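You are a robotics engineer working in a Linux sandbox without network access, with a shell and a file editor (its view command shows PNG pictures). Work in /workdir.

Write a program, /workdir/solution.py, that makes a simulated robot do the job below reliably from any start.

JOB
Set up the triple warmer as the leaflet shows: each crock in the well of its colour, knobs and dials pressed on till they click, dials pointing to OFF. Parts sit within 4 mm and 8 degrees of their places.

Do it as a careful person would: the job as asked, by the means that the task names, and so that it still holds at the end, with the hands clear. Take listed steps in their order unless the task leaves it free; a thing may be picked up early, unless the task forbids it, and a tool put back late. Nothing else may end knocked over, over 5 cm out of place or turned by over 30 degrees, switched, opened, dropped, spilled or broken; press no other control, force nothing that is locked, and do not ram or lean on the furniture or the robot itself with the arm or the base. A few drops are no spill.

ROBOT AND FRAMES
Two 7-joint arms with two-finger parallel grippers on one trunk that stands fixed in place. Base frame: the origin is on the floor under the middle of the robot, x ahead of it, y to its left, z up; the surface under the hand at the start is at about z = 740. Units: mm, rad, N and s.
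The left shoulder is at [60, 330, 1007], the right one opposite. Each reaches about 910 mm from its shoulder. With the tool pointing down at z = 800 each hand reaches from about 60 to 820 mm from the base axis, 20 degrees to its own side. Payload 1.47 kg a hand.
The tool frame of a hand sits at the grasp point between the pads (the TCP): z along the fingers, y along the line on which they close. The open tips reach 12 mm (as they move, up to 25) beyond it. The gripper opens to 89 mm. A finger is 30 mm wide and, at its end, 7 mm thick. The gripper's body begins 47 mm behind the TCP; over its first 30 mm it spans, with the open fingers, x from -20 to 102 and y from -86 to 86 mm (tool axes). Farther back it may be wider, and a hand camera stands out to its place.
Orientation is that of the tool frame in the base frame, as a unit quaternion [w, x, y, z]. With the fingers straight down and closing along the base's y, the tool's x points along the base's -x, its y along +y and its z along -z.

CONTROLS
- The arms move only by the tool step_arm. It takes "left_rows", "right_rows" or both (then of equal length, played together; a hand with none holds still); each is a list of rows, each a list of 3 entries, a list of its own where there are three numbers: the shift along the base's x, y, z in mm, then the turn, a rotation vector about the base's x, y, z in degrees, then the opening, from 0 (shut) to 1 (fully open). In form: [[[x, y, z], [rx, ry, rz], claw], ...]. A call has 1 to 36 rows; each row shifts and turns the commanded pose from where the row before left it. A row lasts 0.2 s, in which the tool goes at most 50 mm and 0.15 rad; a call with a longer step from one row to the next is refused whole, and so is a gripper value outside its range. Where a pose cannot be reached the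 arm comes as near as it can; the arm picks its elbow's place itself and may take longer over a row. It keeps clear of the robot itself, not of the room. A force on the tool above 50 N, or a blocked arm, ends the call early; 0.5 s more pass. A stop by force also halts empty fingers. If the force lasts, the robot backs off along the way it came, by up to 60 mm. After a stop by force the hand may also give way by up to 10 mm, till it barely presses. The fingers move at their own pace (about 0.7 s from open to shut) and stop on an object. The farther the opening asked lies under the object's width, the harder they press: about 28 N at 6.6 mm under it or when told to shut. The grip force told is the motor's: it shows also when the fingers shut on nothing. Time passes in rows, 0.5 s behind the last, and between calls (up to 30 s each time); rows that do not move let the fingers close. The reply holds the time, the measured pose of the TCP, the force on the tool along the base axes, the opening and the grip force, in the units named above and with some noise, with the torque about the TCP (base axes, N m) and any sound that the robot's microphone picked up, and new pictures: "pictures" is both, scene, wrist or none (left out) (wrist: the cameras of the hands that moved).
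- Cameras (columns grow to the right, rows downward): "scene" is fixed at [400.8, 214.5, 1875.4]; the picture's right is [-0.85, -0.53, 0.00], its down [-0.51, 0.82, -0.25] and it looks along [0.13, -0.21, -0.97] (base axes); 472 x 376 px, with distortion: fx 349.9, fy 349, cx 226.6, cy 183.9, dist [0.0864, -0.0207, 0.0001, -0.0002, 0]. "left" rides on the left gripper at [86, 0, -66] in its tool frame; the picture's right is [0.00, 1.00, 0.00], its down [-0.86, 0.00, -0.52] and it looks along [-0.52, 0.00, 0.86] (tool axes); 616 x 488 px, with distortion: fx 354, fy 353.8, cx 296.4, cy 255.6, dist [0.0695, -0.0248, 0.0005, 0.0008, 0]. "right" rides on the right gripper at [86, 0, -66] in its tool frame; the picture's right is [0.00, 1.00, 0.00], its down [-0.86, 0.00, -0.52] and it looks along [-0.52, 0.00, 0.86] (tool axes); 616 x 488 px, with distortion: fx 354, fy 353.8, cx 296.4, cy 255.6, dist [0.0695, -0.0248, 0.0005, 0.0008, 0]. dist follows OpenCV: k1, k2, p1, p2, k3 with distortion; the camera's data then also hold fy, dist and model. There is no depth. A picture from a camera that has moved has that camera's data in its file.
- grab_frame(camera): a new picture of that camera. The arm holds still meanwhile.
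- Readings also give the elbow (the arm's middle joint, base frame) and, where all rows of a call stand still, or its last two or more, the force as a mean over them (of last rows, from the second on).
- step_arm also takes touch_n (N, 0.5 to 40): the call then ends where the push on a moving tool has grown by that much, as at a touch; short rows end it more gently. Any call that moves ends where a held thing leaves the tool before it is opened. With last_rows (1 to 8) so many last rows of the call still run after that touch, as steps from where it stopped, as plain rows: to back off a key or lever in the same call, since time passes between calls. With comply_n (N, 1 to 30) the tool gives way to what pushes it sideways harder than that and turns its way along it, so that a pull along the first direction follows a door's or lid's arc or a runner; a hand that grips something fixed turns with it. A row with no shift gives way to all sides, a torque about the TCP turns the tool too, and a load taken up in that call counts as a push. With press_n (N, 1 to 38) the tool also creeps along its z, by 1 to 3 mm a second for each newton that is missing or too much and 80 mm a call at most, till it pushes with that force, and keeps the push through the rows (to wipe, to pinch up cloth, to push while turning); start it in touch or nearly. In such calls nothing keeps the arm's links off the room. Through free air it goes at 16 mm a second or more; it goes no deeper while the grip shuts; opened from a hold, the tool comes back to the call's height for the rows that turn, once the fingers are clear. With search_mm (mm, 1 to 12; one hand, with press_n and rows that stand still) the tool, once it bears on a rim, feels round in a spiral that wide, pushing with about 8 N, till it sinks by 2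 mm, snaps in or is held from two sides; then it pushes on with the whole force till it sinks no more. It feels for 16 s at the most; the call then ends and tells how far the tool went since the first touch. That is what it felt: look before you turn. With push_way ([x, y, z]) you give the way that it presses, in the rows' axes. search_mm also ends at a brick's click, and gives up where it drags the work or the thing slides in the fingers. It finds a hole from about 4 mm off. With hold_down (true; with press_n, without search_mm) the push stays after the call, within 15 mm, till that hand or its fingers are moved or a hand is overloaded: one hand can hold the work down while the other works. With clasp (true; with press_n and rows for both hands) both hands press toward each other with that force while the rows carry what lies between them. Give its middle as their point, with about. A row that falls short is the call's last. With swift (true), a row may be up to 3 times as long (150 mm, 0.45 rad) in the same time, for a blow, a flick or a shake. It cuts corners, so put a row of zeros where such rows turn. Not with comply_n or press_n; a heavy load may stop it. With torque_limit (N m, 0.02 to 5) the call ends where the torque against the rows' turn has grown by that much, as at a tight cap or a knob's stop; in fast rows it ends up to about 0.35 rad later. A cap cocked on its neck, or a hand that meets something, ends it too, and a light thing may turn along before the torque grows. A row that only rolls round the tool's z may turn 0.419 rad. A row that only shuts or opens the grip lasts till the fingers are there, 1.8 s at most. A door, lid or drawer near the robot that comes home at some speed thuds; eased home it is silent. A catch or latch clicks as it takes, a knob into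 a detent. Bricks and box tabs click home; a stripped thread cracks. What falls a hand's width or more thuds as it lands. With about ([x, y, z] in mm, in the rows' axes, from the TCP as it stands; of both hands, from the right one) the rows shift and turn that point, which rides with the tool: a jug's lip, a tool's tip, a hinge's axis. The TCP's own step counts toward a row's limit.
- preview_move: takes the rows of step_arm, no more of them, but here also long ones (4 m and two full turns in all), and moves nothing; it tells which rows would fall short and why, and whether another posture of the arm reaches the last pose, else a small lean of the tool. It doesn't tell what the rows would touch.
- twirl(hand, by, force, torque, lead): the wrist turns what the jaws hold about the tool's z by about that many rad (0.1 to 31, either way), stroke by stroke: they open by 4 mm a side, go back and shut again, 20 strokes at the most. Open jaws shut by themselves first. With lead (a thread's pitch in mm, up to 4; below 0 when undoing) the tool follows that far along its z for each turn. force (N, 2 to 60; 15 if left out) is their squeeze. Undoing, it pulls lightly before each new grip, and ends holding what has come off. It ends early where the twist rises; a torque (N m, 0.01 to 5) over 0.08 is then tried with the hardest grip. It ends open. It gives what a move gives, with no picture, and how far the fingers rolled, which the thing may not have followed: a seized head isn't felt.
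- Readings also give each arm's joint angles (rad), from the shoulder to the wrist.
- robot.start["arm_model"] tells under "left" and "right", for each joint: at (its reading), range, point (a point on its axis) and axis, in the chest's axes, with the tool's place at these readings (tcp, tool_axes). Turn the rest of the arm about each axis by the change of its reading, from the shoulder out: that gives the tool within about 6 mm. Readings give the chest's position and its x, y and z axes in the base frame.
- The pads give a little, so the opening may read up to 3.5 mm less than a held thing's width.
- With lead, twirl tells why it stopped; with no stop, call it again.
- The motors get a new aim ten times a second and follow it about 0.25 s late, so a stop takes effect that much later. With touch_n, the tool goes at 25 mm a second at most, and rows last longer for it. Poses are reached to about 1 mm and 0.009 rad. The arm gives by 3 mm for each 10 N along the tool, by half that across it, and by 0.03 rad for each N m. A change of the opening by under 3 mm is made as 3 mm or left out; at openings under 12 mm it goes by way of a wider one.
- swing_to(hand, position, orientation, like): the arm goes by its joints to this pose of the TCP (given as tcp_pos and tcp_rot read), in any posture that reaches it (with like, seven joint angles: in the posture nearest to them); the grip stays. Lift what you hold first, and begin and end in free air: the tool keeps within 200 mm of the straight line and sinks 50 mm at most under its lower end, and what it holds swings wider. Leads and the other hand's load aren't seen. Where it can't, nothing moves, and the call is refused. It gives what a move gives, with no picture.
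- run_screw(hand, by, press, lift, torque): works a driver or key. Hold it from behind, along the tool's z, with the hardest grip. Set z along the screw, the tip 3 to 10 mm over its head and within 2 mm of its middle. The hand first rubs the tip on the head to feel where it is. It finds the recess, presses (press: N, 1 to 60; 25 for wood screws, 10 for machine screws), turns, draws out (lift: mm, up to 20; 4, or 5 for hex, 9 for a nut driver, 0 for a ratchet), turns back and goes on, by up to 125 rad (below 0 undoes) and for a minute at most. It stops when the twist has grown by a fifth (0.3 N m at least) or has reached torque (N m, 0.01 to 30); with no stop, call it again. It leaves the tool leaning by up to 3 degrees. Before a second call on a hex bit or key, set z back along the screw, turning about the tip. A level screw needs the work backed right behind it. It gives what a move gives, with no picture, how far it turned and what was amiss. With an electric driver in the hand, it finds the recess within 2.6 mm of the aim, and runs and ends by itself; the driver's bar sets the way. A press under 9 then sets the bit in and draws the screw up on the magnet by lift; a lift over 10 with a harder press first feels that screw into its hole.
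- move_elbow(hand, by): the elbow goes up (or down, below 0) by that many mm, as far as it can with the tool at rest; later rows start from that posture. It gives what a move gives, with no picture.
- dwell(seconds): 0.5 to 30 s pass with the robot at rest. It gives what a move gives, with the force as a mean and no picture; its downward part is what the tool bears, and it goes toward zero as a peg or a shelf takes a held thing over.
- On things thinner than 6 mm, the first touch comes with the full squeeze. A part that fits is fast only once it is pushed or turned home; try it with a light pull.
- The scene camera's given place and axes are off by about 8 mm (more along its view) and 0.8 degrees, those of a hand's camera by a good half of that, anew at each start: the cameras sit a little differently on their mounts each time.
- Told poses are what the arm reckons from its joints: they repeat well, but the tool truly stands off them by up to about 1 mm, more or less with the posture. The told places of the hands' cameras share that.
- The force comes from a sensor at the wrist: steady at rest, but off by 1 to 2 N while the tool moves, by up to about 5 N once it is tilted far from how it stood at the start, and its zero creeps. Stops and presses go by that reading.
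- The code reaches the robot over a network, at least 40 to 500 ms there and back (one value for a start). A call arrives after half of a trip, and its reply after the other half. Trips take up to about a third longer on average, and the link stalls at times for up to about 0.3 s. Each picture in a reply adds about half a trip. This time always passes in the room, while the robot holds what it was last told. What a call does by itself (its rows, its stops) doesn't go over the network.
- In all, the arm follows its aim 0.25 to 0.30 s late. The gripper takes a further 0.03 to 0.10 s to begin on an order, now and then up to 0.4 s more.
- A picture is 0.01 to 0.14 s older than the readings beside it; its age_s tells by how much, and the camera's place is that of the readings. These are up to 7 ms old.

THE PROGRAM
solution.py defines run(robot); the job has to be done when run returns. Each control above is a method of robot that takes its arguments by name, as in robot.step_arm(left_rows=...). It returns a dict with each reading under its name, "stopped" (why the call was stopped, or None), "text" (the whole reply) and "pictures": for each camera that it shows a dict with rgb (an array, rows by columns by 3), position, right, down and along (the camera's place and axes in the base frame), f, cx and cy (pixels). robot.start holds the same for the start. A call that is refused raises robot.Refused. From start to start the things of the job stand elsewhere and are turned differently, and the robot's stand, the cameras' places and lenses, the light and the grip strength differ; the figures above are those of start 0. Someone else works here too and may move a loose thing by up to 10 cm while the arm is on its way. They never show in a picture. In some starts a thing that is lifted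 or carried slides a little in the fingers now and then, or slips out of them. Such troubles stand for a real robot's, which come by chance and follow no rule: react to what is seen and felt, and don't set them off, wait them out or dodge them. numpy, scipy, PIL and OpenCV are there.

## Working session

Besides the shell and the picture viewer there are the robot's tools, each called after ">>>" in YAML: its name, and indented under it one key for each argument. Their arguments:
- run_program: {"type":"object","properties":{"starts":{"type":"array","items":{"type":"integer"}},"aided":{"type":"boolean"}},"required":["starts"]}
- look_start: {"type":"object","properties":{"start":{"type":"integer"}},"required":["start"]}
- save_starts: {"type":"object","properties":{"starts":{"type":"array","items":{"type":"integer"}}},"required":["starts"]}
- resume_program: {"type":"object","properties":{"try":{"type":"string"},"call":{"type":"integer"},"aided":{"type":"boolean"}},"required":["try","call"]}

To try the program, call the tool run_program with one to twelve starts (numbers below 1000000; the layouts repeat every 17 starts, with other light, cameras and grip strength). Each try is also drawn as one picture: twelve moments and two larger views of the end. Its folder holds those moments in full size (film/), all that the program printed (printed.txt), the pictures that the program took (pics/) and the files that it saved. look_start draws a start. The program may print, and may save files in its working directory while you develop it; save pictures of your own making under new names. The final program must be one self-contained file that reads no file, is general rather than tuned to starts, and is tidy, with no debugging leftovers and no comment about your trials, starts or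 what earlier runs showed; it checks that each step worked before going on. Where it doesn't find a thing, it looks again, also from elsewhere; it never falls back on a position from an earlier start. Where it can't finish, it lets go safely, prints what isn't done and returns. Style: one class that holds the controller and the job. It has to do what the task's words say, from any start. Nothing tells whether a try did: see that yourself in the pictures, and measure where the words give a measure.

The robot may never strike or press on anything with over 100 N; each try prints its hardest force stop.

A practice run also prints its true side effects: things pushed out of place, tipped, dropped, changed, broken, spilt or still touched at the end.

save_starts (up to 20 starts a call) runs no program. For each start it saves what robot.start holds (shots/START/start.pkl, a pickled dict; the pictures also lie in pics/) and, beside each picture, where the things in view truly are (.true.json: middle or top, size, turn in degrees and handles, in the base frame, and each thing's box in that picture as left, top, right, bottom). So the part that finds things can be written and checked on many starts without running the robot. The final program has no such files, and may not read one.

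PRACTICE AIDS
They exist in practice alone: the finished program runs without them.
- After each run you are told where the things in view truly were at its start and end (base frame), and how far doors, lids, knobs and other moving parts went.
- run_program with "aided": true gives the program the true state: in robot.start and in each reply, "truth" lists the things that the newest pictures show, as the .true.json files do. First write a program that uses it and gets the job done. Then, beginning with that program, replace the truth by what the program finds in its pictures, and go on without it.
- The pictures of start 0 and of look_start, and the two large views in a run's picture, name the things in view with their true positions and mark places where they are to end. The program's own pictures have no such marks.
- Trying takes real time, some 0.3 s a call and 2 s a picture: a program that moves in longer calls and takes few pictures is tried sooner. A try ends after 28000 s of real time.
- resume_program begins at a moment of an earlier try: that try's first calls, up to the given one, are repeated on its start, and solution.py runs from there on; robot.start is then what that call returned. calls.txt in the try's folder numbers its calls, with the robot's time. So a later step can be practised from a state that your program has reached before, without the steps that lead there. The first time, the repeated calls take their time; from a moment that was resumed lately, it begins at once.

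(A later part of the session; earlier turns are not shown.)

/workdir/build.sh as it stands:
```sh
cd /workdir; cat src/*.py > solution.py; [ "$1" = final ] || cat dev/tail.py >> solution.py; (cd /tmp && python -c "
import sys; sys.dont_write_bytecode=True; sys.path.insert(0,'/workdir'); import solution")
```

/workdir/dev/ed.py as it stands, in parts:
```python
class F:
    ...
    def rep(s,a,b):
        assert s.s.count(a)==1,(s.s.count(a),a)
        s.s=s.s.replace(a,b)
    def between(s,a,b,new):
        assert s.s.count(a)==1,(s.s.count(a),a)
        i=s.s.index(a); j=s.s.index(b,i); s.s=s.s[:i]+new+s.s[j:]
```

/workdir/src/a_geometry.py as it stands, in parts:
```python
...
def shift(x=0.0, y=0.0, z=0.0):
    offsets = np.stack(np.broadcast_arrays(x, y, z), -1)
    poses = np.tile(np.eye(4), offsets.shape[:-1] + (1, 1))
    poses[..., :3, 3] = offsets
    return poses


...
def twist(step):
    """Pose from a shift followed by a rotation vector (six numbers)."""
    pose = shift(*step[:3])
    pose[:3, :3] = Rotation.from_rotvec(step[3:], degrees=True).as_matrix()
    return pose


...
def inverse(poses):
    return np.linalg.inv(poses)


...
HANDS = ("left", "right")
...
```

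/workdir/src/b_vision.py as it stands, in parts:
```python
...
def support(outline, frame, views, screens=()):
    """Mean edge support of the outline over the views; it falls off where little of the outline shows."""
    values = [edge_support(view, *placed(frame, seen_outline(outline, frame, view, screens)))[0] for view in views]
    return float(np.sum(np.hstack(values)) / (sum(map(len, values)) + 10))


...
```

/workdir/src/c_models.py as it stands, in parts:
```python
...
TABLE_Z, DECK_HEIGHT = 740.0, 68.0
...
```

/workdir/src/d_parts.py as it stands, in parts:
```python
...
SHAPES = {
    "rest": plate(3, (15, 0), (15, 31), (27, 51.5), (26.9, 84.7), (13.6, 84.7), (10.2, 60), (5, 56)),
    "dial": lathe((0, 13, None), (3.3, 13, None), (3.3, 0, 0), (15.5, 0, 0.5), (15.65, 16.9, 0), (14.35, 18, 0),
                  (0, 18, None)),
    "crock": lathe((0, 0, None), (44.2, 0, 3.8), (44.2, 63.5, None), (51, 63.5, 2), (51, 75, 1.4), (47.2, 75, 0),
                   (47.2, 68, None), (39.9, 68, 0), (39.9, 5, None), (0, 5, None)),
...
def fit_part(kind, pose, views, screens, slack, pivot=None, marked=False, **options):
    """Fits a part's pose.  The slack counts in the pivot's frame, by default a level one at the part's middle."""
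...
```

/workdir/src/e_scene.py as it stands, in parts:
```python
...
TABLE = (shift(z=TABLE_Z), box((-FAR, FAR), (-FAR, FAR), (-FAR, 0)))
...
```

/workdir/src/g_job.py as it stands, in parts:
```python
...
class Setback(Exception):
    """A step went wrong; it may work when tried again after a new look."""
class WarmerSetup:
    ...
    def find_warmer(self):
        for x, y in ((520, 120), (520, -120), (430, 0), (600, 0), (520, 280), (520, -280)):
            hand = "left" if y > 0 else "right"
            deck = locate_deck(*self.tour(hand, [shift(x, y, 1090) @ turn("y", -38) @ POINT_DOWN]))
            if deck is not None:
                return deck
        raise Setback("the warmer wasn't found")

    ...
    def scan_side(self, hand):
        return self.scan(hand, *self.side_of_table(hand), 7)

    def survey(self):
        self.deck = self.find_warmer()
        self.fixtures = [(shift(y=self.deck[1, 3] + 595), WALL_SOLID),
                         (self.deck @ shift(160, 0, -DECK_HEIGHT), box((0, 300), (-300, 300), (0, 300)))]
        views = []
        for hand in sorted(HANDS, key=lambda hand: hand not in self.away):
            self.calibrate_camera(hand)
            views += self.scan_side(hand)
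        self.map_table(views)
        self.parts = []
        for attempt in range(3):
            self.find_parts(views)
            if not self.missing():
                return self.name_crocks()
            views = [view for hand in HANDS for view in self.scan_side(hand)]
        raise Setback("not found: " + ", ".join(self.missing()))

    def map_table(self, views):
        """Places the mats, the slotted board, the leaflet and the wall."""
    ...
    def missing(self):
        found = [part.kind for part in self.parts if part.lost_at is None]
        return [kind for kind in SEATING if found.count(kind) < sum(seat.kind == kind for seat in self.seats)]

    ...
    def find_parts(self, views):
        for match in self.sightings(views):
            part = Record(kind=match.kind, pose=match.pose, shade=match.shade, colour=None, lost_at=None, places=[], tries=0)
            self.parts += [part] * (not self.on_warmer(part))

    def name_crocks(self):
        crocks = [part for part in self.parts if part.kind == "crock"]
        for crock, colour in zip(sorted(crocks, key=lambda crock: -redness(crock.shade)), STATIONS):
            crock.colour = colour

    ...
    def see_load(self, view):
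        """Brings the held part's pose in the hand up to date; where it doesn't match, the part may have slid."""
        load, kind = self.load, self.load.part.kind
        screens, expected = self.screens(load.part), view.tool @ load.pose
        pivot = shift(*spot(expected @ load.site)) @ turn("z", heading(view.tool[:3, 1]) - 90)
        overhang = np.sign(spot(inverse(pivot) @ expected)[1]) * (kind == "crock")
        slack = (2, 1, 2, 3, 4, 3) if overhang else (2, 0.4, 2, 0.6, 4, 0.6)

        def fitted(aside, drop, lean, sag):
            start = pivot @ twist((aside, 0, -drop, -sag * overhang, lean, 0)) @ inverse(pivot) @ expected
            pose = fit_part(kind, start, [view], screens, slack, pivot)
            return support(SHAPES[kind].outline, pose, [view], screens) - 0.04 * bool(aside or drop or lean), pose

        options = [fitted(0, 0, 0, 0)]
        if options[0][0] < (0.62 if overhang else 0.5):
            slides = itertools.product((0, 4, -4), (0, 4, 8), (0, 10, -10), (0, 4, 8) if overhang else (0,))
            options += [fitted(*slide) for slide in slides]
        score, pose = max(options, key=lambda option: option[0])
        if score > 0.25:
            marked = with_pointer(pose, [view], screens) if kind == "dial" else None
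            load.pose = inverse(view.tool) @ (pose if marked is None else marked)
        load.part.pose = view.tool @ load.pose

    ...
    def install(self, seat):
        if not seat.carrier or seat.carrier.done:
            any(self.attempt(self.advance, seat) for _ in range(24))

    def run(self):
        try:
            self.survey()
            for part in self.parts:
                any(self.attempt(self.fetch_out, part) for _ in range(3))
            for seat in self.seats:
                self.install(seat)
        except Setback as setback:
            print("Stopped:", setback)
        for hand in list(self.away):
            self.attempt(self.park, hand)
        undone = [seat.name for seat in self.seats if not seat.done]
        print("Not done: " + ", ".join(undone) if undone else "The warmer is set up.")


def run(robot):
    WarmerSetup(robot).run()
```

```bash
cd /workdir && cat src/f_plan.py src/c_models.py
```

```text
# ---------------------------------------------------------------------------------------------
# Grips and seats
# ---------------------------------------------------------------------------------------------

# Where a part can be gripped, the best site first: a frame whose y is the line of closing, and the width there.
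GRIP_SITES = {
    "rest": [(shift(z=72), 54), (shift(z=15), 30), (shift(z=44) @ turn("z", 90), 6)],
    "dial": [(shift(z=11), 31), (shift(z=7), 31), (shift(z=9) @ turn("x", 90), 18)],
    "crock": [(shift(0, 43.5, 64), 16), (shift(0, -43.5, 64), 16)],
    "lid": [(shift(z=23.5), 12.8)],
    "knob": [(shift(z=22.5), 30), (shift(z=5.5), 20.8), (shift(z=13.5) @ turn("x", 90), 27)],
    "cup": [(shift(z=48), 34), (shift(z=31), 34), (shift(z=31) @ turn("x", 90), 62)]}
SPINS = turn("z", np.arange(0, 360, 15.0))
NUDGES = shift(*np.vstack([[0, 0, 0], spot(SPINS[::4], 2.5)]).T)
STEEPEST_TOOL, MOST_EFFORT = 81, 14.0

# Per kind, in the leaflet's order: what carries it, its foot's x and z there, and how far it slides in.
SEATING = {"rest": ("deck", SLOT_X, -20, 22), "dial": ("deck", SHAFT_X, 0, 12), "crock": ("deck", WELL_X, -46, 46),
           "lid": ("crock", 0, 68, 7), "knob": ("lid", 0, 14, 14), "cup": ("deck", POCKET[0], -25, 25)}
PRESSED_ON = ("dial", "knob")
LEVEL = {"rest": 1.5, "dial": 6, "crock": 2, "lid": 2, "knob": 7, "cup": 4}
RELAY_TILTS = {"rest": [(90,)], "crock": [(0,)], "lid": [(0,)], "dial": [(0, 12), (90, 108)], "knob": [(0, 12), (85, 112)],
               "cup": [(0, 8), (90,)]}


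def list_seats():
    """All seats in the order of work; in each step the one farthest from its parts comes first."""
    seats = []
    for kind, (base, x, z, entry) in SEATING.items():
        colours = [None] if kind == "cup" else list(STATIONS)[::1 if base != "deck" else -1]
        for colour in colours:
            carrier = next((seat for seat in seats if (seat.kind, seat.colour) == (base, colour)), None)
            y = 0 if carrier else STATIONS.get(colour, POCKET[1])
            seats.append(Record(kind=kind, colour=colour, name=" ".join(filter(None, (colour, kind))), carrier=carrier,
                                offset=shift(x, y, z) @ turn("z", 90 * (kind == "dial")), entry=entry,
                                part=None, hand=None, clicked=False, presses=0, done=False))
    return seats


def suits(part, seat):
    return part.kind == seat.kind and part.colour in (None, seat.colour)


@functools.cache
def grips_of(kind):
    """Families of grips: tool poses in the part's frame that share a site and a lean about the closing axis."""
    families = []
    nips = [(1.3, 0), (1.2, 13.8), (1.2, -13.8), (3, 12), (3, -12)] * (kind == "rest")
    depth, aside = np.array(list(itertools.product((4, 6, 8.5, 13), (-7, 0, 7))) + nips).T
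    costs = (np.maximum(12 - np.minimum(depth, 15 - np.abs(aside)), 0) / 8) ** 2 + 0.01 * np.abs(aside)
    for (rank, (site, width)), lean in itertools.product(enumerate(GRIP_SITES[kind]), range(-180, 180, 10)):
        tools = site @ turn("y", -lean) @ POINT_DOWN @ shift(aside, 0, depth - tip_reach(width))
        balls = gripper_balls(width + 4)
        free = clearance(carry(tools, balls[:, :3]), balls[:, 3], [(np.eye(4), SHAPES[kind].solid)]) > 1.2
        if free.any():
            extra = min((lean / 16) ** 2, abs(lean) / 10) if kind == "crock" else 0.5 * rank ** 2
            families.append(Record(site=site, width=width, lean=lean, tools=tools[free], costs=costs[free] + extra))
    return families


def lift_for(entry):
    """How high a part is lifted before and after it is carried, if it slides so far into its goal."""
    return 45 + max(entry, 15)


def way_out(tools):
    """The direction nearest to up in which the fingers slide off what they hold."""
    closing = tools[..., :3, 1]
    return unit(UP - closing[..., 2:] * closing)


def lifted(tools, height, way=None):
    return shift(*np.moveaxis(height * (way_out(tools) if way is None else way), -1, 0)) @ tools


def padded_gripper(*openings):
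    return np.vstack([finger_balls(opening) for opening in openings] + [GRIPPER_BODY + [0, 0, 0, 5]])


def efforts(hand, tools, lift, balls, floors, obstacles, bound=np.inf, way=None):
    """Cost of coming to each tool pose from above, or along another way.

    It is infinite where the arm can't do it, and where it exceeds the bound.
    """
    tilt, roll = angle_between(tools[..., :3, 2], -UP), np.abs(tools[..., 2, 1])
    costs = np.where((tilt < STEEPEST_TOOL) & (roll < 0.52), 0.5 * (tilt / 35) ** 2 + 12 * np.maximum(roll - 0.15, 0), np.inf)
    joints = np.zeros((2,) + costs.shape + (7,))
    for level, height in enumerate((0, lift)):
        live = costs < bound
        joints[level][live], strain = posture(hand, lifted(tools[live], height, way))
        costs[live] += 0.5 * strain
    costs[np.ptp(joints, axis=0).max(-1) > 0.9] = np.inf
    for solids, heights, wanted in ((floors, [0], 4.5), (obstacles, [0, 0.25 * lift, 0.6 * lift], 9.0)):
        live = costs < bound
        gaps = np.min([clearance(carry(lifted(tools[live], height, way), balls[:, :3]), balls[:, 3], solids, wanted)
                       for height in heights], 0)
        costs[live] += np.where(gaps > 1, 1.5 * (1 - gaps / wanted) ** 2, np.inf)
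    live = costs < bound
    gaps = clearance(*arm_balls(hand, joints[:, live]), obstacles).min(0)
    costs[live] += np.where(gaps > 8, (1 - gaps / 30) ** 2, np.inf)
    return np.where(costs < bound, costs, np.inf)


def viewpoints(targets, distance, yaws, tilts, aims):
    """Tool poses from which the camera sees the targets, at an angle aim off the tool's axis."""
    yaw, tilt, aim = np.array(list(itertools.product(yaws, tilts, aims))).T
    back = shift(distance * np.sin(np.radians(aim)), 0, -distance * np.cos(np.radians(aim))) @ shift(*-CAMERA_AT)
    tools = shift(*np.reshape(targets, (-1, 3)).T)[:, None] @ turn("z", yaw) @ turn("y", -tilt) @ POINT_DOWN @ back
    return tools.reshape(-1, 4, 4)


def nearest_hand(place):
    return min(HANDS, key=lambda hand: np.linalg.norm(SHOULDER[hand] - place))


def parked(hand):
    return shift(330, 330 * SIDE[hand], 1090) @ turn("y", -10) @ POINT_DOWN


def detours(hand, count):
    """Postures picked at random in the free air over the table."""
    x, y, z, yaw = np.random.uniform((380, 50, 970, -45), (540, 380, 1040, 45), (10 * count, 4)).T
    joints, strain = posture(hand, shift(x, y * SIDE[hand], z) @ turn("z", yaw) @ turn("y", -10) @ POINT_DOWN)
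    return joints[np.isfinite(strain)][:count]


def raised(hand, joints):
    """Postures above this one: with the tool drawn up to two heights, if that can be, and with the shoulder raised."""
    tool, postures = arm_frames(hand, joints)[2], []
    inward = unit((SHOULDER[hand] - spot(tool)) * [1, 1, 0])
    options = shift(*(np.array([0, 30, 60, 100, 150, -40, -80])[:, None] * inward).T) @ tool
    for rise, level in ((20, 950), (60, 1020)):
        options[:, 2, 3] = max(tool[2, 3] + rise, level)
        drawn_up, strain = posture(hand, options)
        postures += list(drawn_up[np.isfinite(strain)][:1])
    return postures + [joints - [0, 0.4, 0, 0, 0, 0, 0]]


def swing_stops(hand, start, end):
    """Cuts a swing into pieces that stay near their straight lines; gives the joint angles at their ends."""
    places = spot(arm_frames(hand, np.linspace(start, end, 15))[2])
    stray = np.linalg.norm(places[:, None] - np.linspace(places[0], places[-1], 40), axis=2).min(1).max()
    if stray < 160 and places[:, 2].min() > places[[0, -1], 2].min() - 35:
        return [end]
    middle = (start + end) / 2
    return swing_stops(hand, start, middle) + swing_stops(hand, middle, end)


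# ---------------------------------------------------------------------------------------------
# The warmer.  Its frame lies in the middle of the deck, x toward the slots, y toward OFF.
# ---------------------------------------------------------------------------------------------

TABLE_Z, DECK_HEIGHT = 740.0, 68.0
STATIONS = {"red": 120.0, "cream": 0.0, "green": -120.0}
WELL_X, SLOT_X, SHAFT_X, POCKET = 13.0, 81.0, -69.0, (-62.5, -60.0)
RING = joined([circle(54.45), circle(44.9)])
DECK = joined(
    [circle(radius, 0, WELL_X, y) for y in STATIONS.values() for radius in (54.45, 44.9)]
    + [line((SLOT_X + x, y - 15, 0), (SLOT_X + x, y + 15, 0)) for y in STATIONS.values() for x in (-6.8, 6.8)]
    + [line((x, -183, 0), (x, 183, 0), 6) for x in (-95, 95)]
    + [line((-93, y, 0), (93, y, 0), 6) for y in (-185, 185)]
    + [circle(17.8, 0, *POCKET)])
WARMER_BLOCK = box((-95, 95), (-185, 185), (-DECK_HEIGHT, 0))
WELL_DEPTH, SLOT_DEPTH, POCKET_DEPTH, SHAFT_HEIGHT = 46.0, 20.0, 25.0, 12.0


def warmer_solid(points):
    x, y, z = np.moveaxis(points, -1, 0)
    aside = y - STATIONS["red"] * np.clip(np.round(y / STATIONS["red"]), -1, 1)
    hollows = (np.maximum(np.hypot(x - WELL_X, aside) - 44.9, -WELL_DEPTH - z),
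               np.maximum(np.maximum(np.abs(x - SLOT_X) - 3.5, np.abs(aside) - 15.5), -SLOT_DEPTH - z),
               np.maximum(np.hypot(x - POCKET[0], y - POCKET[1]) - 17.8, -POCKET_DEPTH - z))
    shafts = bounded(np.hypot(x - SHAFT_X, aside) - 2.8, np.abs(z) - SHAFT_HEIGHT)
    return np.minimum(np.maximum(WARMER_BLOCK(points), -np.minimum.reduce(hollows)), shafts)


def deck_outline(eye):
    return DECK


def locate_deck(view):
    """The warmer's rough frame from its three coloured rings, or None."""
    cell = 2.0
    grid = plan_grid((600, 0, TABLE_Z + DECK_HEIGHT), (350, 480), cell)
    rings = maximum_filter(plan_support(*plan_edges(view, grid), RING, cell)[0], 3)
    options = []
    for yaw in range(-40, 41):
        step = np.int32(np.round(spot(turn("z", yaw), y=STATIONS["red"])[:2] / cell))
        row = (np.roll(rings, step, (0, 1)) + rings + np.roll(rings, -step, (0, 1))) / 3
        best = np.unravel_index(row.argmax(), row.shape)
        options.append((row[best], shift(*grid[best]) @ turn("z", yaw) @ shift(-WELL_X)))
    score, frame = max(options, key=lambda option: option[0])
    red, green = (colour_at([view], carry(frame, circle(50, 0, WELL_X, STATIONS[name])[0]))
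                  for name in ("red", "green"))
    if score < 0.4 or red is None or green is None:
        return None
    return frame if redness(red) > redness(green) + 0.4 else None


def calibrate(frame, views):
    """Fits the deck and the camera's error on its mount together; returns both, and their support."""
    stiffness = np.diag(1 / np.square([30, 30, 3, 0.05, 0.05, 5, 5, 5, 5, 0.5, 0.5, 0.5]))
    step = np.zeros(12)
    for reach in (16, 14, 12, 10, 8, 6, 4, 3, 2, 2, 2):
        current, mount = frame @ twist(step[:6]), twist(step[6:])
        rates, misses, weights = [], [], []
        for view in views:
            view.eye = view.told @ mount
            points, tangents = placed(current, DECK)
            found, normals, weight = find_edges(view, points, tangents, reach)
            rates.append(np.c_[pixel_rates(view, points, normals, current), -pixel_rates(view, points, normals, view.eye)])
            misses.append(np.sum((found - project(view, points)) * normals, 1))
            weights.append(0.2 * weight)
        step += robust_step(np.vstack(rates), np.hstack(misses), np.hstack(weights), reach, stiffness, step)
    frame, mount = frame @ twist(step[:6]), twist(step[6:])
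    for view in views:
        mount_camera(view, mount)
    return Record(deck=frame, mount=mount, support=support(deck_outline, frame, views))
```

```bash
cd /workdir && cat > /tmp/e1.py <<'EOF'
exec(open('/workdir/dev/ed.py').read())
with F('src/g_job.py') as f:
    f.between('        def fitted(aside, drop, lean, sag):', '        score, pose = max(options', '''        outline, doubt = SHAPES[kind].outline, 0.14 if kind == "rest" else 0.04

        def fitted(aside, drop, lean, sag):
            start = pivot @ twist((aside, 0, -drop, -sag * overhang, lean, 0)) @ inverse(pivot) @ expected
            pose = fit_part(kind, start, [view], screens, slack, pivot)
            return support(outline, pose, [view], screens) - doubt * bool(aside or drop or lean), pose

        options = [fitted(0, 0, 0, 0)]
        if options[0][0] < (0.62 if overhang else 0.5) and 0 < support(outline, expected, [view], screens) < 0.42 + abs(overhang):
            slides = itertools.product((0, 4, -4), (0, 4, 8), (0, 10, -10), (0, 4, 8) if overhang else (0,))
            options += [fitted(*slide) for slide in slides]
''')
EOF
cat dev/ed.py; grep -n "def support" -A14 src/b_vision.py; grep -n "def seen_outline" -A12 src/b_vision.py
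```

```text
class F:
    def __init__(s,f): s.f='/workdir/'+f; s.s=open(s.f).read()
    def __enter__(s): return s
    def __exit__(s,t,*a):
        if t is None: open(s.f,'w').write(s.s)
    def rep(s,a,b):
        assert s.s.count(a)==1,(s.s.count(a),a)
        s.s=s.s.replace(a,b)
    def between(s,a,b,new):
        assert s.s.count(a)==1,(s.s.count(a),a)
        i=s.s.index(a); j=s.s.index(b,i); s.s=s.s[:i]+new+s.s[j:]
151:def support(outline, frame, views, screens=()):
152-    """Mean edge support of the outline over the views; it falls off where little of the outline shows."""
153-    values = [edge_support(view, *placed(frame, seen_outline(outline, frame, view, screens)))[0] for view in views]
154-    return float(np.sum(np.hstack(values)) / (sum(map(len, values)) + 10))
155-
156-
157-def without_outlines(view, things, screens):
158-    """A copy of a view in which the edges of these things, each a pose and an outline, don't count."""
159-    keep = np.ones(view.free.shape, np.float32)
160-    for pose, outline in things:
161-        points, tangents = placed(pose, seen_outline(outline, pose, view, screens))
162-        for start, end in zip(project(view, points - 3 * tangents), project(view, points + 3 * tangents)):
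163-            cv2.line(keep, np.int32(start.round()).tolist(), np.int32(end.round()).tolist(), 0, 2)
164-    edges = view.edges * keep[..., None]
165-    return Record(**{**vars(view), "edges": edges, "wide_edges": cv2.GaussianBlur(edges, (0, 0), 1.2),
142:def seen_outline(outline, frame, view, screens=()):
143-    """The part of an outline that a view shows, in the outline's own frame."""
144-    points, tangents = outline(spot(inverse(frame) @ view.eye))
145-    there = carry(frame, points)
146-    shown = sample(view.free, project(view, there)) > 0.99
147-    shown[shown] = in_sight(there[shown], spot(view.eye), screens)
148-    return points[shown], tangents[shown]
149-
150-
151-def support(outline, frame, views, screens=()):
152-    """Mean edge support of the outline over the views; it falls off where little of the outline shows."""
153-    values = [edge_support(view, *placed(frame, seen_outline(outline, frame, view, screens)))[0] for view in views]
154-    return float(np.sum(np.hstack(values)) / (sum(map(len, values)) + 10))
```

```bash
cd /workdir && cat > /tmp/e1.py <<'EOF'
exec(open('/workdir/dev/ed.py').read())
with F('src/g_job.py') as f:
    f.between('        def fitted(aside, drop, lean, sag):', '        score, pose = max(options', '''        def fitted(aside, drop, lean, sag):
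            start = pivot @ twist((aside, 0, -drop, -sag * overhang, lean, 0)) @ inverse(pivot) @ expected
            pose = fit_part(kind, start, [view], screens, slack, pivot)
            return support(outline, pose, [view], screens) - doubt * bool(aside or drop or lean), pose

        options = [fitted(0, 0, 0, 0)]
        if 0 < support(outline, expected, [view], screens) < 0.42 and options[0][0] < (0.62 if overhang else 0.5):
            slides = itertools.product((0, 4, -4), (0, 4, 8), (0, 10, -10), (0, 4, 8) if overhang else (0,))
            options += [fitted(*slide) for slide in slides]
''')
    f.rep('''        slack = (2, 1, 2, 3, 4, 3) if overhang else (2, 0.4, 2, 0.6, 4, 0.6)
''','''        slack = (2, 1, 2, 3, 4, 3) if overhang else (2, 0.4, 2, 0.6, 4, 0.6)
        outline, doubt = SHAPES[kind].outline, 0.14 if kind == "rest" else 0.04
''')
    f.rep('''    def survey(self):
        self.deck = self.find_warmer()
''','''    def survey(self):
        """Finds the warmer, its surroundings and all the parts."""
        self.parts, self.ridges, self.floors = [], [], self.floors[:1]
        self.deck = self.find_warmer()
''')
    f.rep('''        self.map_table(views)
        self.parts = []
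        for attempt in range(3):
            self.find_parts(views)
            if not self.missing():
                return self.name_crocks()
            views = [view for hand in HANDS for view in self.scan_side(hand)]
        raise Setback("not found: " + ", ".join(self.missing()))
''','''        self.map_table(views)
        self.find_parts(views)
        for _ in range(2):
            if self.missing():
                self.find_parts([view for hand in HANDS for view in self.scan_side(hand)])
        if self.missing():
            raise Setback("not found: " + ", ".join(self.missing()))
        self.name_crocks()
        return True
''')
    f.between('    def run(self):','        for hand in list(self.away):','''    def run(self):
        if any(self.attempt(self.survey) for _ in range(3)):
            for part in self.parts:
                any(self.attempt(self.fetch_out, part) for _ in range(3))
            for seat in self.seats:
                self.install(seat)
''')
EOF
python /tmp/e1.py; grep -n "floors" src/g_job.py | head -20; sed -n 1,40p src/e_scene.py
```

```text
26:        self.floors = [(shift(z=140) @ TABLE[0], TABLE[1])]
139:        solids = self.floors + self.obstacles(hand, self.load and self.load.part)
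166:        for pose, solid in self.floors[1:] + [(self.deck, WARMER_BLOCK)]:
255:        self.parts, self.ridges, self.floors = [], [], self.floors[:1]
280:        self.floors = [TABLE] + [flat for flat in flats if flat[0] is not None]
328:                and clearance(hull, np.zeros(len(hull)), self.screens(without) + self.floors) > -6
350:        gaps = clearance(places[:, None], np.zeros(1), screens + self.floors, 200.0)
494:                    taking = efforts(hand, picks, lift, balls, self.floors, obstacles, best.cost, way)
496:                        taking = np.maximum(taking, efforts(hand, picks, lift, balls, self.floors, obstacles, best.cost))
502:                    putting = goal_costs + efforts(hand, puts, lift, balls, self.floors, obstacles,
523:            setting = lift_for(entry), padded_gripper(grip.width, grip.width + 10), self.floors, self.obstacles(hand, part)
742:        costs = {side: efforts(side, part.pose @ touches, 50, padded_gripper(0), self.floors, self.obstacles(side, part))
# ---------------------------------------------------------------------------------------------
# What else is on the table
# ---------------------------------------------------------------------------------------------

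MAT, BOARD, BOARD_HEIGHT = (165, 115), (45, 170), 10.0
HOLDERS = (127.5, 42.5, -42.5, -127.5)
LEAFLET_HALF_WIDTH, LEAFLET_LEAN = 210, 23
FAR = 3000
TABLE = (shift(z=TABLE_Z), box((-FAR, FAR), (-FAR, FAR), (-FAR, 0)))
MAT_SOLID = box((-MAT[0], MAT[0]), (-MAT[1], MAT[1]), (-BOARD_HEIGHT, 0))
BOARD_SOLID = box((-BOARD[0], BOARD[0]), (-BOARD[1], BOARD[1]), (-BOARD_HEIGHT, 0))
RIDGE_SOLID = box((-2.5, 2.5), (-20, 20), (0, 13))
LEAFLET_SOLID = box((0, 200), (-LEAFLET_HALF_WIDTH - 8, LEAFLET_HALF_WIDTH + 8), (0, 300))
WALL_SOLID = box((-FAR, FAR), (0, FAR), (0, FAR))
SILL_SOLID = box((-FAR, FAR), (-50, 0), (990, 1035))
PEDESTAL_SOLID = box((-70, 70), (-70, 70), (-FAR, 70))


def plan_of(views, deck, z, cell=2.0):
    """Mean edge map and colours of the views on a level over the table, where the warmer doesn't hide it."""
    grid = plan_grid((deck[0, 3] + 20, deck[1, 3], z), (370, 700), cell)
    plan = Record(grid=grid, cell=cell, edges=0, rgb=0, covered=0)
    for view in views:
        edges, covered = plan_edges(view, grid)
        for share in (0, 0.5, 1) if z < deck[2, 3] else ():
            rise = share * (deck[2, 3] - z) / (view.eye[2, 3] - z)
            local = carry(inverse(deck), grid + rise * (spot(view.eye) - grid))
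            covered = covered * ((np.abs(local[..., 0]) > 97) | (np.abs(local[..., 1]) > 187))
        plan.edges += edges * covered[..., None]
        plan.rgb += sample(view.rgb, project(view, grid)) * covered[..., None]
        plan.covered += covered
    count = np.maximum(plan.covered, 0.01)[..., None]
    plan.edges, plan.rgb, plan.covered = plan.edges / count, plan.rgb / count, np.minimum(plan.covered, 1)
    return plan


def peaks(scores, apart, least):
    """Indices of a map's local maxima, the best first."""
    found = np.argwhere((scores == maximum_filter(scores, apart)) & (scores > least))
    return sorted(map(tuple, found), key=lambda index: -scores[index])
```

```bash
cd /workdir && cat > /tmp/e1.py <<'EOF'
exec(open('/workdir/dev/ed.py').read())
with F('src/g_job.py') as f:
    f.rep("self.floors = [(shift(z=140) @ TABLE[0], TABLE[1])]","self.floors = [UNKNOWN_TABLE]")
    f.rep("[], [], self.floors[:1]","[], [], [UNKNOWN_TABLE]")
with F('src/e_scene.py') as f:
    f.rep("MAT_SOLID = ","UNKNOWN_TABLE = (shift(z=TABLE_Z + 140), TABLE[1])\nMAT_SOLID = ")
EOF
python /tmp/e1.py; sh build.sh
```

```text
(no output)
```

>>> run_program:
  starts: [45,49,50,51,52,54,55,56,58,60]
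  aided: true

```text
start 45: the program ran to its end; ended at 900 s after 609 calls; force stops 0; side effects: none; picture: runs/022_start45/film.png
truly, at the start (base frame, mm): triple warmer middle [605.0, 42.0, 780.0], turned -90.0 degrees; small red crock middle [395.0, 469.0, 787.0], turned 124.0 degrees; small lid middle [450.0, -438.0, 760.0], turned 73.0 degrees; lid rest middle [435.0, 167.0, 792.0], turned -90.0 degrees; small cream crock middle [654.0, 470.0, 787.0], turned 9.0 degrees; small lid middle [582.0, -251.0, 764.0], turned 116.0 degrees; lid rest middle [435.0, 82.0, 792.0], turned -90.0 degrees; small green crock middle [385.0, 306.0, 787.0], turned -151.0 degrees; small lid middle [655.0, -412.0, 763.0], turned 126.0 degrees; lid rest middle [435.0, -3.0, 792.0], turned -90.0 degrees; spoon cup middle [363.0, 28.0, 771.0], turned 24.0 degrees; lid knob middle [540.0, -341.0, 763.0], turned -103.0 degrees; grey dial middle [541.0, 530.0, 749.0], turned 62.0 degrees; lid knob middle [365.0, -163.0, 754.0], turned -50.0 degrees; grey dial middle [738.0, 199.0, 749.0], turned -25.0 degrees; lid knob middle [746.0, -308.0, 753.0], turned 134.0 degrees
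truly, at the end (base frame, mm): triple warmer middle [605.0, 42.0, 780.0], turned -90.0 degrees; small red crock middle [619.0, 162.0, 799.0], turned -40.0 degrees; small lid middle [618.0, -77.0, 844.0], turned -32.0 degrees; lid rest middle [686.0, 162.0, 830.0], turned -90.0 degrees; small cream crock middle [618.0, 42.0, 799.0], turned -21.0 degrees; small lid middle [619.0, 163.0, 844.0], turned 70.0 degrees; lid rest middle [686.0, 42.0, 830.0], turned -91.0 degrees; small green crock middle [619.0, -77.0, 799.0], turned 0.0 degrees; small lid middle [617.0, 41.0, 844.0], turned -114.0 degrees; lid rest middle [686.0, -78.0, 830.0], turned -90.0 degrees; spoon cup middle [543.0, -18.0, 814.0], turned 22.0 degrees; lid knob middle [618.0, -77.0, 858.0], turned 16.0 degrees; grey dial middle [536.0, 162.0, 817.0], turned -91.0 degrees; lid knob middle [619.0, 163.0, 858.0], turned -26.0 degrees; grey dial middle [536.0, -78.0, 817.0], turned -90.0 degrees; lid knob middle [617.0, 41.0, 858.0], turned -179.0 degrees
Setback: the fingers didn't close on the dial as they should
Setback: the dial isn't where it was
The warmer is set up.

start 49: the program ran to its end; ended at 1026 s after 625 calls; force stops 0; side effects: none; picture: runs/022_start49/film.png
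truly, at the start (base frame, mm): triple warmer middle [570.0, -54.0, 780.0], turned -90.0 degrees; small red crock middle [501.0, 215.0, 787.0], turned 160.0 degrees; small lid middle [337.0, -460.0, 764.0], turned 19.0 degrees; lid rest middle [405.0, 63.0, 792.0], turned -96.0 degrees; small cream crock middle [665.0, 353.0, 787.0], turned -108.0 degrees; small lid middle [451.0, -320.0, 764.0], turned 89.0 degrees; lid rest middle [396.0, -21.0, 792.0], turned -96.0 degrees; small green crock middle [358.0, 352.0, 787.0], turned -170.0 degrees; small lid middle [660.0, -325.0, 761.0], turned 85.0 degrees; lid rest middle [387.0, -106.0, 792.0], turned -96.0 degrees; spoon cup middle [332.0, -262.0, 763.0], turned 169.0 degrees; lid knob middle [373.0, -365.0, 763.0], turned -100.0 degrees; grey dial middle [385.0, 232.0, 759.0], turned 36.0 degrees; lid knob middle [298.0, -289.0, 754.0], turned -120.0 degrees; grey dial middle [455.0, 408.0, 749.0], turned 55.0 degrees; lid knob middle [568.0, -546.0, 753.0], turned -69.0 degrees
truly, at the end (base frame, mm): triple warmer middle [570.0, -54.0, 780.0], turned -90.0 degrees; small red crock middle [584.0, 66.0, 799.0], turned 29.0 degrees; small lid middle [582.0, -175.0, 844.0], turned 123.0 degrees; lid rest middle [652.0, 66.0, 830.0], turned -90.0 degrees; small cream crock middle [582.0, -55.0, 799.0], turned -138.0 degrees; small lid middle [581.0, -55.0, 844.0], turned -167.0 degrees; lid rest middle [651.0, -54.0, 830.0], turned -91.0 degrees; small green crock middle [583.0, -174.0, 799.0], turned -34.0 degrees; small lid middle [583.0, 65.0, 844.0], turned 98.0 degrees; lid rest middle [651.0, -174.0, 830.0], turned -90.0 degrees; spoon cup middle [508.0, -112.0, 814.0], turned 172.0 degrees; lid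 knob middle [581.0, -55.0, 858.0], turned -148.0 degrees; grey dial middle [500.0, -173.0, 817.0], turned -88.0 degrees; lid knob middle [583.0, 65.0, 858.0], turned 150.0 degrees; grey dial middle [502.0, 67.0, 817.0], turned -90.0 degrees; lid knob middle [582.0, -175.0, 858.0], turned 131.0 degrees
Setback: the cup has moved
Setback: the cup isn't where it was
The warmer is set up.

start 50: the program ran to its end; ended at 1067 s after 595 calls; force stops 0; side effects: none; picture: runs/022_start50/film.png
truly, at the start (base frame, mm): triple warmer middle [595.0, 38.0, 780.0], turned -91.0 degrees; small red crock middle [581.0, 315.0, 787.0], turned -88.0 degrees; small lid middle [426.0, -374.0, 764.0], turned -155.0 degrees; lid rest middle [435.0, 167.0, 792.0], turned -90.0 degrees; small cream crock middle [721.0, 407.0, 787.0], turned 149.0 degrees; small lid middle [580.0, -243.0, 764.0], turned -90.0 degrees; lid rest middle [435.0, 82.0, 792.0], turned -90.0 degrees; small green crock middle [455.0, 457.0, 787.0], turned -115.0 degrees; small lid middle [726.0, -414.0, 762.0], turned -161.0 degrees; lid rest middle [435.0, -3.0, 792.0], turned -90.0 degrees; spoon cup middle [372.0, 48.0, 771.0], turned -98.0 degrees; lid knob middle [737.0, -211.0, 763.0], turned -140.0 degrees; grey dial middle [594.0, 526.0, 749.0], turned 174.0 degrees; lid knob middle [622.0, -422.0, 753.0], turned 44.0 degrees; grey dial middle [438.0, 319.0, 759.0], turned -115.0 degrees; lid knob middle [743.0, -119.0, 753.0], turned -35.0 degrees
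truly, at the end (base frame, mm): triple warmer middle [595.0, 38.0, 780.0], turned -91.0 degrees; small red crock middle [610.0, 158.0, 799.0], turned 2.0 degrees; small lid middle [607.0, 37.0, 844.0], turned -5.0 degrees; lid rest middle [678.0, 158.0, 830.0], turned -91.0 degrees; small cream crock middle [608.0, 37.0, 799.0], turned 48.0 degrees; small lid middle [609.0, 159.0, 844.0], turned -135.0 degrees; lid rest middle [676.0, 38.0, 830.0], turned -91.0 degrees; small green crock middle [608.0, -83.0, 799.0], turned 25.0 degrees; small lid middle [607.0, -84.0, 844.0], turned -28.0 degrees; lid rest middle [675.0, -83.0, 830.0], turned -91.0 degrees; spoon cup middle [531.0, -21.0, 814.0], turned -100.0 degrees; lid knob middle [607.0, 37.0, 858.0], turned -110.0 degrees; grey dial middle [527.0, 159.0, 817.0], turned -92.0 degrees; lid knob middle [607.0, -84.0, 858.0], turned 73.0 degrees; grey dial middle [526.0, 39.0, 817.0], turned -93.0 degrees; lid knob middle [609.0, 159.0, 858.0], turned -80.0 degrees
Setback: the crock slipped out of the fingers
The warmer is set up.

start 51: the program ran to its end; ended at 859 s after 575 calls; force stops 0; side effects: none; picture: runs/022_start51/film.png
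truly, at the start (base frame, mm): triple warmer middle [650.0, -117.0, 780.0], turned -91.0 degrees; small red crock middle [612.0, 185.0, 787.0], turned -93.0 degrees; small lid middle [465.0, -503.0, 764.0], turned 25.0 degrees; lid rest middle [485.0, 17.0, 792.0], turned -90.0 degrees; small cream crock middle [813.0, 241.0, 783.0], turned -118.0 degrees; small lid middle [605.0, -392.0, 764.0], turned -90.0 degrees; lid rest middle [485.0, -68.0, 792.0], turned -90.0 degrees; small green crock middle [496.0, 341.0, 787.0], turned -28.0 degrees; small lid middle [762.0, -460.0, 764.0], turned 74.0 degrees; lid rest middle [485.0, -153.0, 792.0], turned -90.0 degrees; spoon cup middle [426.0, -296.0, 771.0], turned -13.0 degrees; lid knob middle [647.0, -601.0, 753.0], turned -158.0 degrees; grey dial middle [415.0, 94.0, 749.0], turned -77.0 degrees; lid knob middle [591.0, -603.0, 753.0], turned 102.0 degrees; grey dial middle [594.0, 347.0, 759.0], turned -176.0 degrees; lid knob middle [685.0, -338.0, 763.0], turned 10.0 degrees
truly, at the end (base frame, mm): triple warmer middle [650.0, -117.0, 780.0], turned -91.0 degrees; small red crock middle [666.0, 2.0, 799.0], turned -34.0 degrees; small lid middle [658.0, -237.0, 844.0], turned 127.0 degrees; lid rest middle [735.0, 1.0, 830.0], turned -91.0 degrees; small cream crock middle [663.0, -117.0, 799.0], turned -117.0 degrees; small lid middle [665.0, 2.0, 844.0], turned -140.0 degrees; lid rest middle [731.0, -119.0, 830.0], turned -91.0 degrees; small green crock middle [659.0, -237.0, 799.0], turned -153.0 degrees; small lid middle [663.0, -118.0, 844.0], turned 57.0 degrees; lid rest middle [728.0, -238.0, 830.0], turned -91.0 degrees; spoon cup middle [587.0, -174.0, 814.0], turned 30.0 degrees; lid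 knob middle [663.0, -118.0, 858.0], turned 140.0 degrees; grey dial middle [578.0, -235.0, 817.0], turned -92.0 degrees; lid knob middle [658.0, -237.0, 858.0], turned 144.0 degrees; grey dial middle [584.0, 5.0, 817.0], turned -92.0 degrees; lid knob middle [665.0, 2.0, 858.0], turned -52.0 degrees
Setback: the fingers didn't close on the lid as they should
Setback: the lid isn't where it was
The warmer is set up.

start 52: the program ran to its end; ended at 765 s after 520 calls; force stops 0; side effects: none; picture: runs/022_start52/film.png
truly, at the start (base frame, mm): triple warmer middle [505.0, -8.0, 780.0], turned -90.0 degrees; small red crock middle [454.0, 270.0, 787.0], turned -91.0 degrees; small lid middle [395.0, -455.0, 763.0], turned -44.0 degrees; lid rest middle [335.0, 117.0, 792.0], turned -90.0 degrees; small cream crock middle [601.0, 409.0, 787.0], turned -170.0 degrees; small lid middle [491.0, -277.0, 764.0], turned -85.0 degrees; lid rest middle [335.0, 32.0, 792.0], turned -90.0 degrees; small green crock middle [317.0, 351.0, 787.0], turned 26.0 degrees; small lid middle [606.0, -387.0, 764.0], turned -113.0 degrees; lid rest middle [335.0, -53.0, 792.0], turned -90.0 degrees; spoon cup middle [368.0, -132.0, 781.0], turned 38.0 degrees; lid knob middle [378.0, -298.0, 763.0], turned 71.0 degrees; grey dial middle [310.0, 240.0, 759.0], turned -62.0 degrees; lid knob middle [555.0, -482.0, 753.0], turned 146.0 degrees; grey dial middle [381.0, 472.0, 749.0], turned 144.0 degrees; lid knob middle [380.0, -246.0, 763.0], turned -40.0 degrees
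truly, at the end (base frame, mm): triple warmer middle [505.0, -8.0, 780.0], turned -90.0 degrees; small red crock middle [518.0, 111.0, 799.0], turned -138.0 degrees; small lid middle [516.0, -128.0, 844.0], turned -165.0 degrees; lid rest middle [586.0, 112.0, 830.0], turned -90.0 degrees; small cream crock middle [518.0, -8.0, 799.0], turned -94.0 degrees; small lid middle [518.0, 111.0, 844.0], turned -173.0 degrees; lid rest middle [586.0, -7.0, 830.0], turned -90.0 degrees; small green crock middle [517.0, -128.0, 799.0], turned 165.0 degrees; small lid middle [517.0, -8.0, 844.0], turned 7.0 degrees; lid rest middle [587.0, -128.0, 830.0], turned -90.0 degrees; spoon cup middle [443.0, -68.0, 814.0], turned -175.0 degrees; lid knob middle [517.0, -8.0, 858.0], turned 11.0 degrees; grey dial middle [436.0, -128.0, 817.0], turned -90.0 degrees; lid knob middle [516.0, -128.0, 858.0], turned 175.0 degrees; grey dial middle [436.0, 112.0, 817.0], turned -91.0 degrees; lid knob middle [518.0, 111.0, 858.0], turned 156.0 degrees
The warmer is set up.

start 54: the program ran to its end; ended at 1011 s after 659 calls; force stops 0; side effects: none; picture: runs/022_start54/film.png
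truly, at the start (base frame, mm): triple warmer middle [503.0, -109.0, 780.0], turned -90.0 degrees; small red crock middle [314.0, 148.0, 787.0], turned -137.0 degrees; small lid middle [314.0, -456.0, 764.0], turned -178.0 degrees; lid rest middle [311.0, 9.0, 792.0], turned -88.0 degrees; small cream crock middle [588.0, 233.0, 787.0], turned 94.0 degrees; small lid middle [457.0, -387.0, 764.0], turned -90.0 degrees; lid rest middle [315.0, -76.0, 792.0], turned -88.0 degrees; small green crock middle [348.0, 375.0, 783.0], turned 14.0 degrees; small lid middle [650.0, -469.0, 760.0], turned 77.0 degrees; lid rest middle [319.0, -161.0, 792.0], turned -88.0 degrees; spoon cup middle [267.0, -344.0, 771.0], turned -92.0 degrees; lid knob middle [266.0, -549.0, 753.0], turned 166.0 degrees; grey dial middle [523.0, 373.0, 749.0], turned -42.0 degrees; lid knob middle [447.0, -612.0, 753.0], turned -95.0 degrees; grey dial middle [596.0, 370.0, 749.0], turned -28.0 degrees; lid knob middle [545.0, -516.0, 763.0], turned -23.0 degrees
truly, at the end (base frame, mm): triple warmer middle [503.0, -109.0, 780.0], turned -90.0 degrees; small red crock middle [517.0, 10.0, 799.0], turned -153.0 degrees; small lid middle [515.0, -229.0, 844.0], turned -161.0 degrees; lid rest middle [584.0, 11.0, 830.0], turned -90.0 degrees; small cream crock middle [515.0, -110.0, 799.0], turned 112.0 degrees; small lid middle [516.0, 10.0, 844.0], turned -91.0 degrees; lid rest middle [585.0, -109.0, 830.0], turned -90.0 degrees; small green crock middle [516.0, -229.0, 799.0], turned 116.0 degrees; small lid middle [514.0, -111.0, 844.0], turned -176.0 degrees; lid rest middle [583.0, -228.0, 831.0], turned -89.0 degrees; spoon cup middle [441.0, -170.0, 814.0], turned -92.0 degrees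; lid knob middle [514.0, -111.0, 858.0], turned 123.0 degrees; grey dial middle [434.0, -109.0, 817.0], turned -87.0 degrees; lid knob middle [515.0, -229.0, 858.0], turned -139.0 degrees; grey dial middle [434.0, 11.0, 817.0], turned -89.0 degrees; lid knob middle [516.0, 10.0, 858.0], turned 81.0 degrees
Setback: the crock slipped out of the fingers
Setback: the crock slipped out of the fingers
Setback: the knob isn't where it was
The warmer is set up.

start 55: the program ran to its end; ended at 1033 s after 537 calls; force stops 0; side effects: none; picture: runs/022_start55/film.png
truly, at the start (base frame, mm): triple warmer middle [655.0, 92.0, 780.0], turned -90.0 degrees; small red crock middle [605.0, 377.0, 787.0], turned -90.0 degrees; small lid middle [545.0, -368.0, 764.0], turned -85.0 degrees; lid rest middle [468.0, 214.0, 792.0], turned -89.0 degrees; small cream crock middle [786.0, 477.0, 785.0], turned -28.0 degrees; small lid middle [615.0, -175.0, 764.0], turned -160.0 degrees; lid rest middle [469.0, 129.0, 792.0], turned -89.0 degrees; small green crock middle [501.0, 572.0, 783.0], turned 27.0 degrees; small lid middle [745.0, -285.0, 764.0], turned -3.0 degrees; lid rest middle [470.0, 44.0, 792.0], turned -89.0 degrees; spoon cup middle [455.0, -268.0, 781.0], turned -115.0 degrees; lid knob middle [474.0, -159.0, 763.0], turned 142.0 degrees; grey dial middle [650.0, 572.0, 749.0], turned 4.0 degrees; grey dial middle [758.0, 350.0, 759.0], turned 143.0 degrees; lid knob middle [789.0, -24.0, 753.0], turned 2.0 degrees; grey dial middle [691.0, 326.0, 759.0], turned -20.0 degrees
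truly, at the end (base frame, mm): triple warmer middle [655.0, 92.0, 780.0], turned -90.0 degrees; small red crock middle [667.0, 212.0, 799.0], turned -72.0 degrees; small lid middle [668.0, -28.0, 844.0], turned 36.0 degrees; lid rest middle [736.0, 213.0, 830.0], turned -90.0 degrees; small cream crock middle [668.0, 93.0, 799.0], turned 11.0 degrees; small lid middle [666.0, 213.0, 844.0], turned -176.0 degrees; lid rest middle [736.0, 92.0, 830.0], turned -90.0 degrees; small green crock middle [668.0, -28.0, 799.0], turned -91.0 degrees; small lid middle [667.0, 94.0, 844.0], turned -35.0 degrees; lid rest middle [736.0, -27.0, 830.0], turned -90.0 degrees; spoon cup middle [593.0, 31.0, 814.0], turned 127.0 degrees; lid knob middle [666.0, 213.0, 858.0], turned -127.0 degrees; grey dial middle [586.0, 212.0, 817.0], turned -91.0 degrees; lid knob middle [668.0, -28.0, 858.0], turned -86.0 degrees; grey dial middle [586.0, 92.0, 817.0], turned -90.0 degrees; lid knob middle [667.0, 94.0, 858.0], turned 136.0 degrees
The warmer is set up.

start 56: the program ran to its end; ended at 983 s after 612 calls; force stops 0; side effects: none; picture: runs/022_start56/film.png
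truly, at the start (base frame, mm): triple warmer middle [605.0, 92.0, 780.0], turned -90.0 degrees; small red crock middle [609.0, 372.0, 787.0], turned 159.0 degrees; small lid middle [425.0, -317.0, 764.0], turned 169.0 degrees; lid rest middle [420.0, 217.0, 792.0], turned -90.0 degrees; small cream crock middle [642.0, 598.0, 783.0], turned 162.0 degrees; small lid middle [588.0, -240.0, 764.0], turned 80.0 degrees; lid rest middle [420.0, 132.0, 792.0], turned -90.0 degrees; small green crock middle [455.0, 557.0, 787.0], turned 74.0 degrees; small lid middle [682.0, -366.0, 762.0], turned 89.0 degrees; lid rest middle [420.0, 47.0, 792.0], turned -90.0 degrees; spoon cup middle [386.0, -22.0, 781.0], turned -14.0 degrees; lid knob middle [596.0, -397.0, 753.0], turned -61.0 degrees; grey dial middle [401.0, 380.0, 759.0], turned 117.0 degrees; lid knob middle [450.0, -98.0, 755.0], turned -138.0 degrees; grey dial middle [718.0, 328.0, 755.0], turned 171.0 degrees; lid knob middle [682.0, -203.0, 763.0], turned -87.0 degrees
truly, at the end (base frame, mm): triple warmer middle [605.0, 92.0, 780.0], turned -90.0 degrees; small red crock middle [618.0, 212.0, 799.0], turned 155.0 degrees; small lid middle [617.0, 91.0, 844.0], turned -57.0 degrees; lid rest middle [686.0, 211.0, 830.0], turned -90.0 degrees; small cream crock middle [618.0, 91.0, 799.0], turned 105.0 degrees; small lid middle [617.0, 213.0, 844.0], turned 49.0 degrees; lid rest middle [684.0, 92.0, 831.0], turned -90.0 degrees; small green crock middle [618.0, -28.0, 799.0], turned -107.0 degrees; small lid middle [617.0, -29.0, 844.0], turned -106.0 degrees; lid rest middle [687.0, -28.0, 830.0], turned -90.0 degrees; spoon cup middle [542.0, 31.0, 814.0], turned 121.0 degrees; lid knob middle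 [617.0, -29.0, 858.0], turned -32.0 degrees; grey dial middle [536.0, 92.0, 817.0], turned -89.0 degrees; lid knob middle [617.0, 213.0, 858.0], turned -1.0 degrees; grey dial middle [536.0, -28.0, 817.0], turned -90.0 degrees; lid knob middle [617.0, 91.0, 858.0], turned -134.0 degrees
The warmer is set up.

start 58: the program ran to its end; ended at 1196 s after 649 calls; force stops 0; side effects: none; picture: runs/022_start58/film.png
truly, at the start (base frame, mm): triple warmer middle [608.0, -104.0, 780.0], turned -91.0 degrees; small red crock middle [555.0, 177.0, 787.0], turned -90.0 degrees; small lid middle [431.0, -531.0, 764.0], turned -72.0 degrees; lid rest middle [435.0, 17.0, 792.0], turned -90.0 degrees; small cream crock middle [699.0, 282.0, 787.0], turned 134.0 degrees; small lid middle [503.0, -381.0, 764.0], turned -86.0 degrees; lid rest middle [435.0, -68.0, 792.0], turned -90.0 degrees; small green crock middle [447.0, 376.0, 783.0], turned 114.0 degrees; small lid middle [621.0, -382.0, 764.0], turned -99.0 degrees; lid rest middle [435.0, -153.0, 792.0], turned -90.0 degrees; spoon cup middle [538.0, -524.0, 781.0], turned -43.0 degrees; lid knob middle [573.0, -636.0, 753.0], turned 141.0 degrees; grey dial middle [557.0, 380.0, 749.0], turned -3.0 degrees; lid knob middle [366.0, -331.0, 753.0], turned 57.0 degrees; grey dial middle [566.0, 330.0, 759.0], turned -111.0 degrees; lid knob middle [641.0, -595.0, 753.0], turned -17.0 degrees
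truly, at the end (base frame, mm): triple warmer middle [608.0, -104.0, 780.0], turned -90.0 degrees; small red crock middle [622.0, 16.0, 799.0], turned 43.0 degrees; small lid middle [618.0, -224.0, 844.0], turned -85.0 degrees; lid rest middle [690.0, 16.0, 830.0], turned -90.0 degrees; small cream crock middle [622.0, -103.0, 799.0], turned 104.0 degrees; small lid middle [621.0, -104.0, 844.0], turned 170.0 degrees; lid rest middle [689.0, -104.0, 830.0], turned -90.0 degrees; small green crock middle [619.0, -224.0, 799.0], turned -6.0 degrees; small lid middle [620.0, 16.0, 844.0], turned -140.0 degrees; lid rest middle [688.0, -224.0, 830.0], turned -90.0 degrees; spoon cup middle [545.0, -163.0, 814.0], turned 57.0 degrees; lid knob middle [618.0, -224.0, 858.0], turned -14.0 degrees; grey dial middle [540.0, 17.0, 817.0], turned -87.0 degrees; lid knob middle [620.0, 16.0, 858.0], turned -153.0 degrees; grey dial middle [539.0, -103.0, 817.0], turned -90.0 degrees; lid knob middle [621.0, -104.0, 858.0], turned 21.0 degrees
Setback: the fingers didn't close on the dial as they should
Setback: the dial isn't where it was
Setback: the knob slipped out of the fingers
The warmer is set up.

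start 60: the program ran to its end; ended at 1071 s after 611 calls; force stops 0; side effects: none; picture: runs/022_start60/film.png
truly, at the start (base frame, mm): triple warmer middle [605.0, -90.0, 780.0], turned -89.0 degrees; small red crock middle [555.0, 177.0, 787.0], turned -90.0 degrees; small lid middle [416.0, -559.0, 763.0], turned -62.0 degrees; lid rest middle [435.0, 17.0, 792.0], turned -90.0 degrees; small cream crock middle [692.0, 310.0, 787.0], turned 60.0 degrees; small lid middle [578.0, -383.0, 764.0], turned -161.0 degrees; lid rest middle [435.0, -68.0, 792.0], turned -90.0 degrees; small green crock middle [407.0, 324.0, 787.0], turned 68.0 degrees; small lid middle [611.0, -612.0, 754.0], turned 116.0 degrees; lid rest middle [435.0, -153.0, 792.0], turned -90.0 degrees; spoon cup middle [398.0, -315.0, 771.0], turned 39.0 degrees; lid knob middle [408.0, -380.0, 763.0], turned 28.0 degrees; grey dial middle [374.0, 173.0, 754.0], turned 59.0 degrees; lid knob middle [488.0, -408.0, 763.0], turned -159.0 degrees; grey dial middle [568.0, 323.0, 759.0], turned -3.0 degrees; lid knob middle [741.0, -334.0, 753.0], turned 63.0 degrees
truly, at the end (base frame, mm): triple warmer middle [605.0, -90.0, 780.0], turned -89.0 degrees; small red crock middle [614.0, 30.0, 799.0], turned 30.0 degrees; small lid middle [617.0, -90.0, 844.0], turned 46.0 degrees; lid rest middle [684.0, 31.0, 830.0], turned -89.0 degrees; small cream crock middle [618.0, -91.0, 799.0], turned 33.0 degrees; small lid middle [612.0, 30.0, 844.0], turned -40.0 degrees; lid rest middle [687.0, -89.0, 830.0], turned -89.0 degrees; small green crock middle [620.0, -210.0, 799.0], turned -66.0 degrees; small lid middle [619.0, -211.0, 844.0], turned 43.0 degrees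; lid rest middle [689.0, -208.0, 830.0], turned -88.0 degrees; spoon cup middle [544.0, -151.0, 814.0], turned 100.0 degrees; lid knob middle [619.0, -211.0, 858.0], turned 149.0 degrees; grey dial middle [539.0, -212.0, 817.0], turned -90.0 degrees; lid knob middle [617.0, -90.0, 858.0], turned 143.0 degrees; grey dial middle [533.0, 28.0, 817.0], turned -90.0 degrees; lid knob middle [612.0, 30.0, 858.0], turned 95.0 degrees
Setback: the fingers didn't close on the dial as they should
Setback: the dial isn't where it was
The warmer is set up.
```

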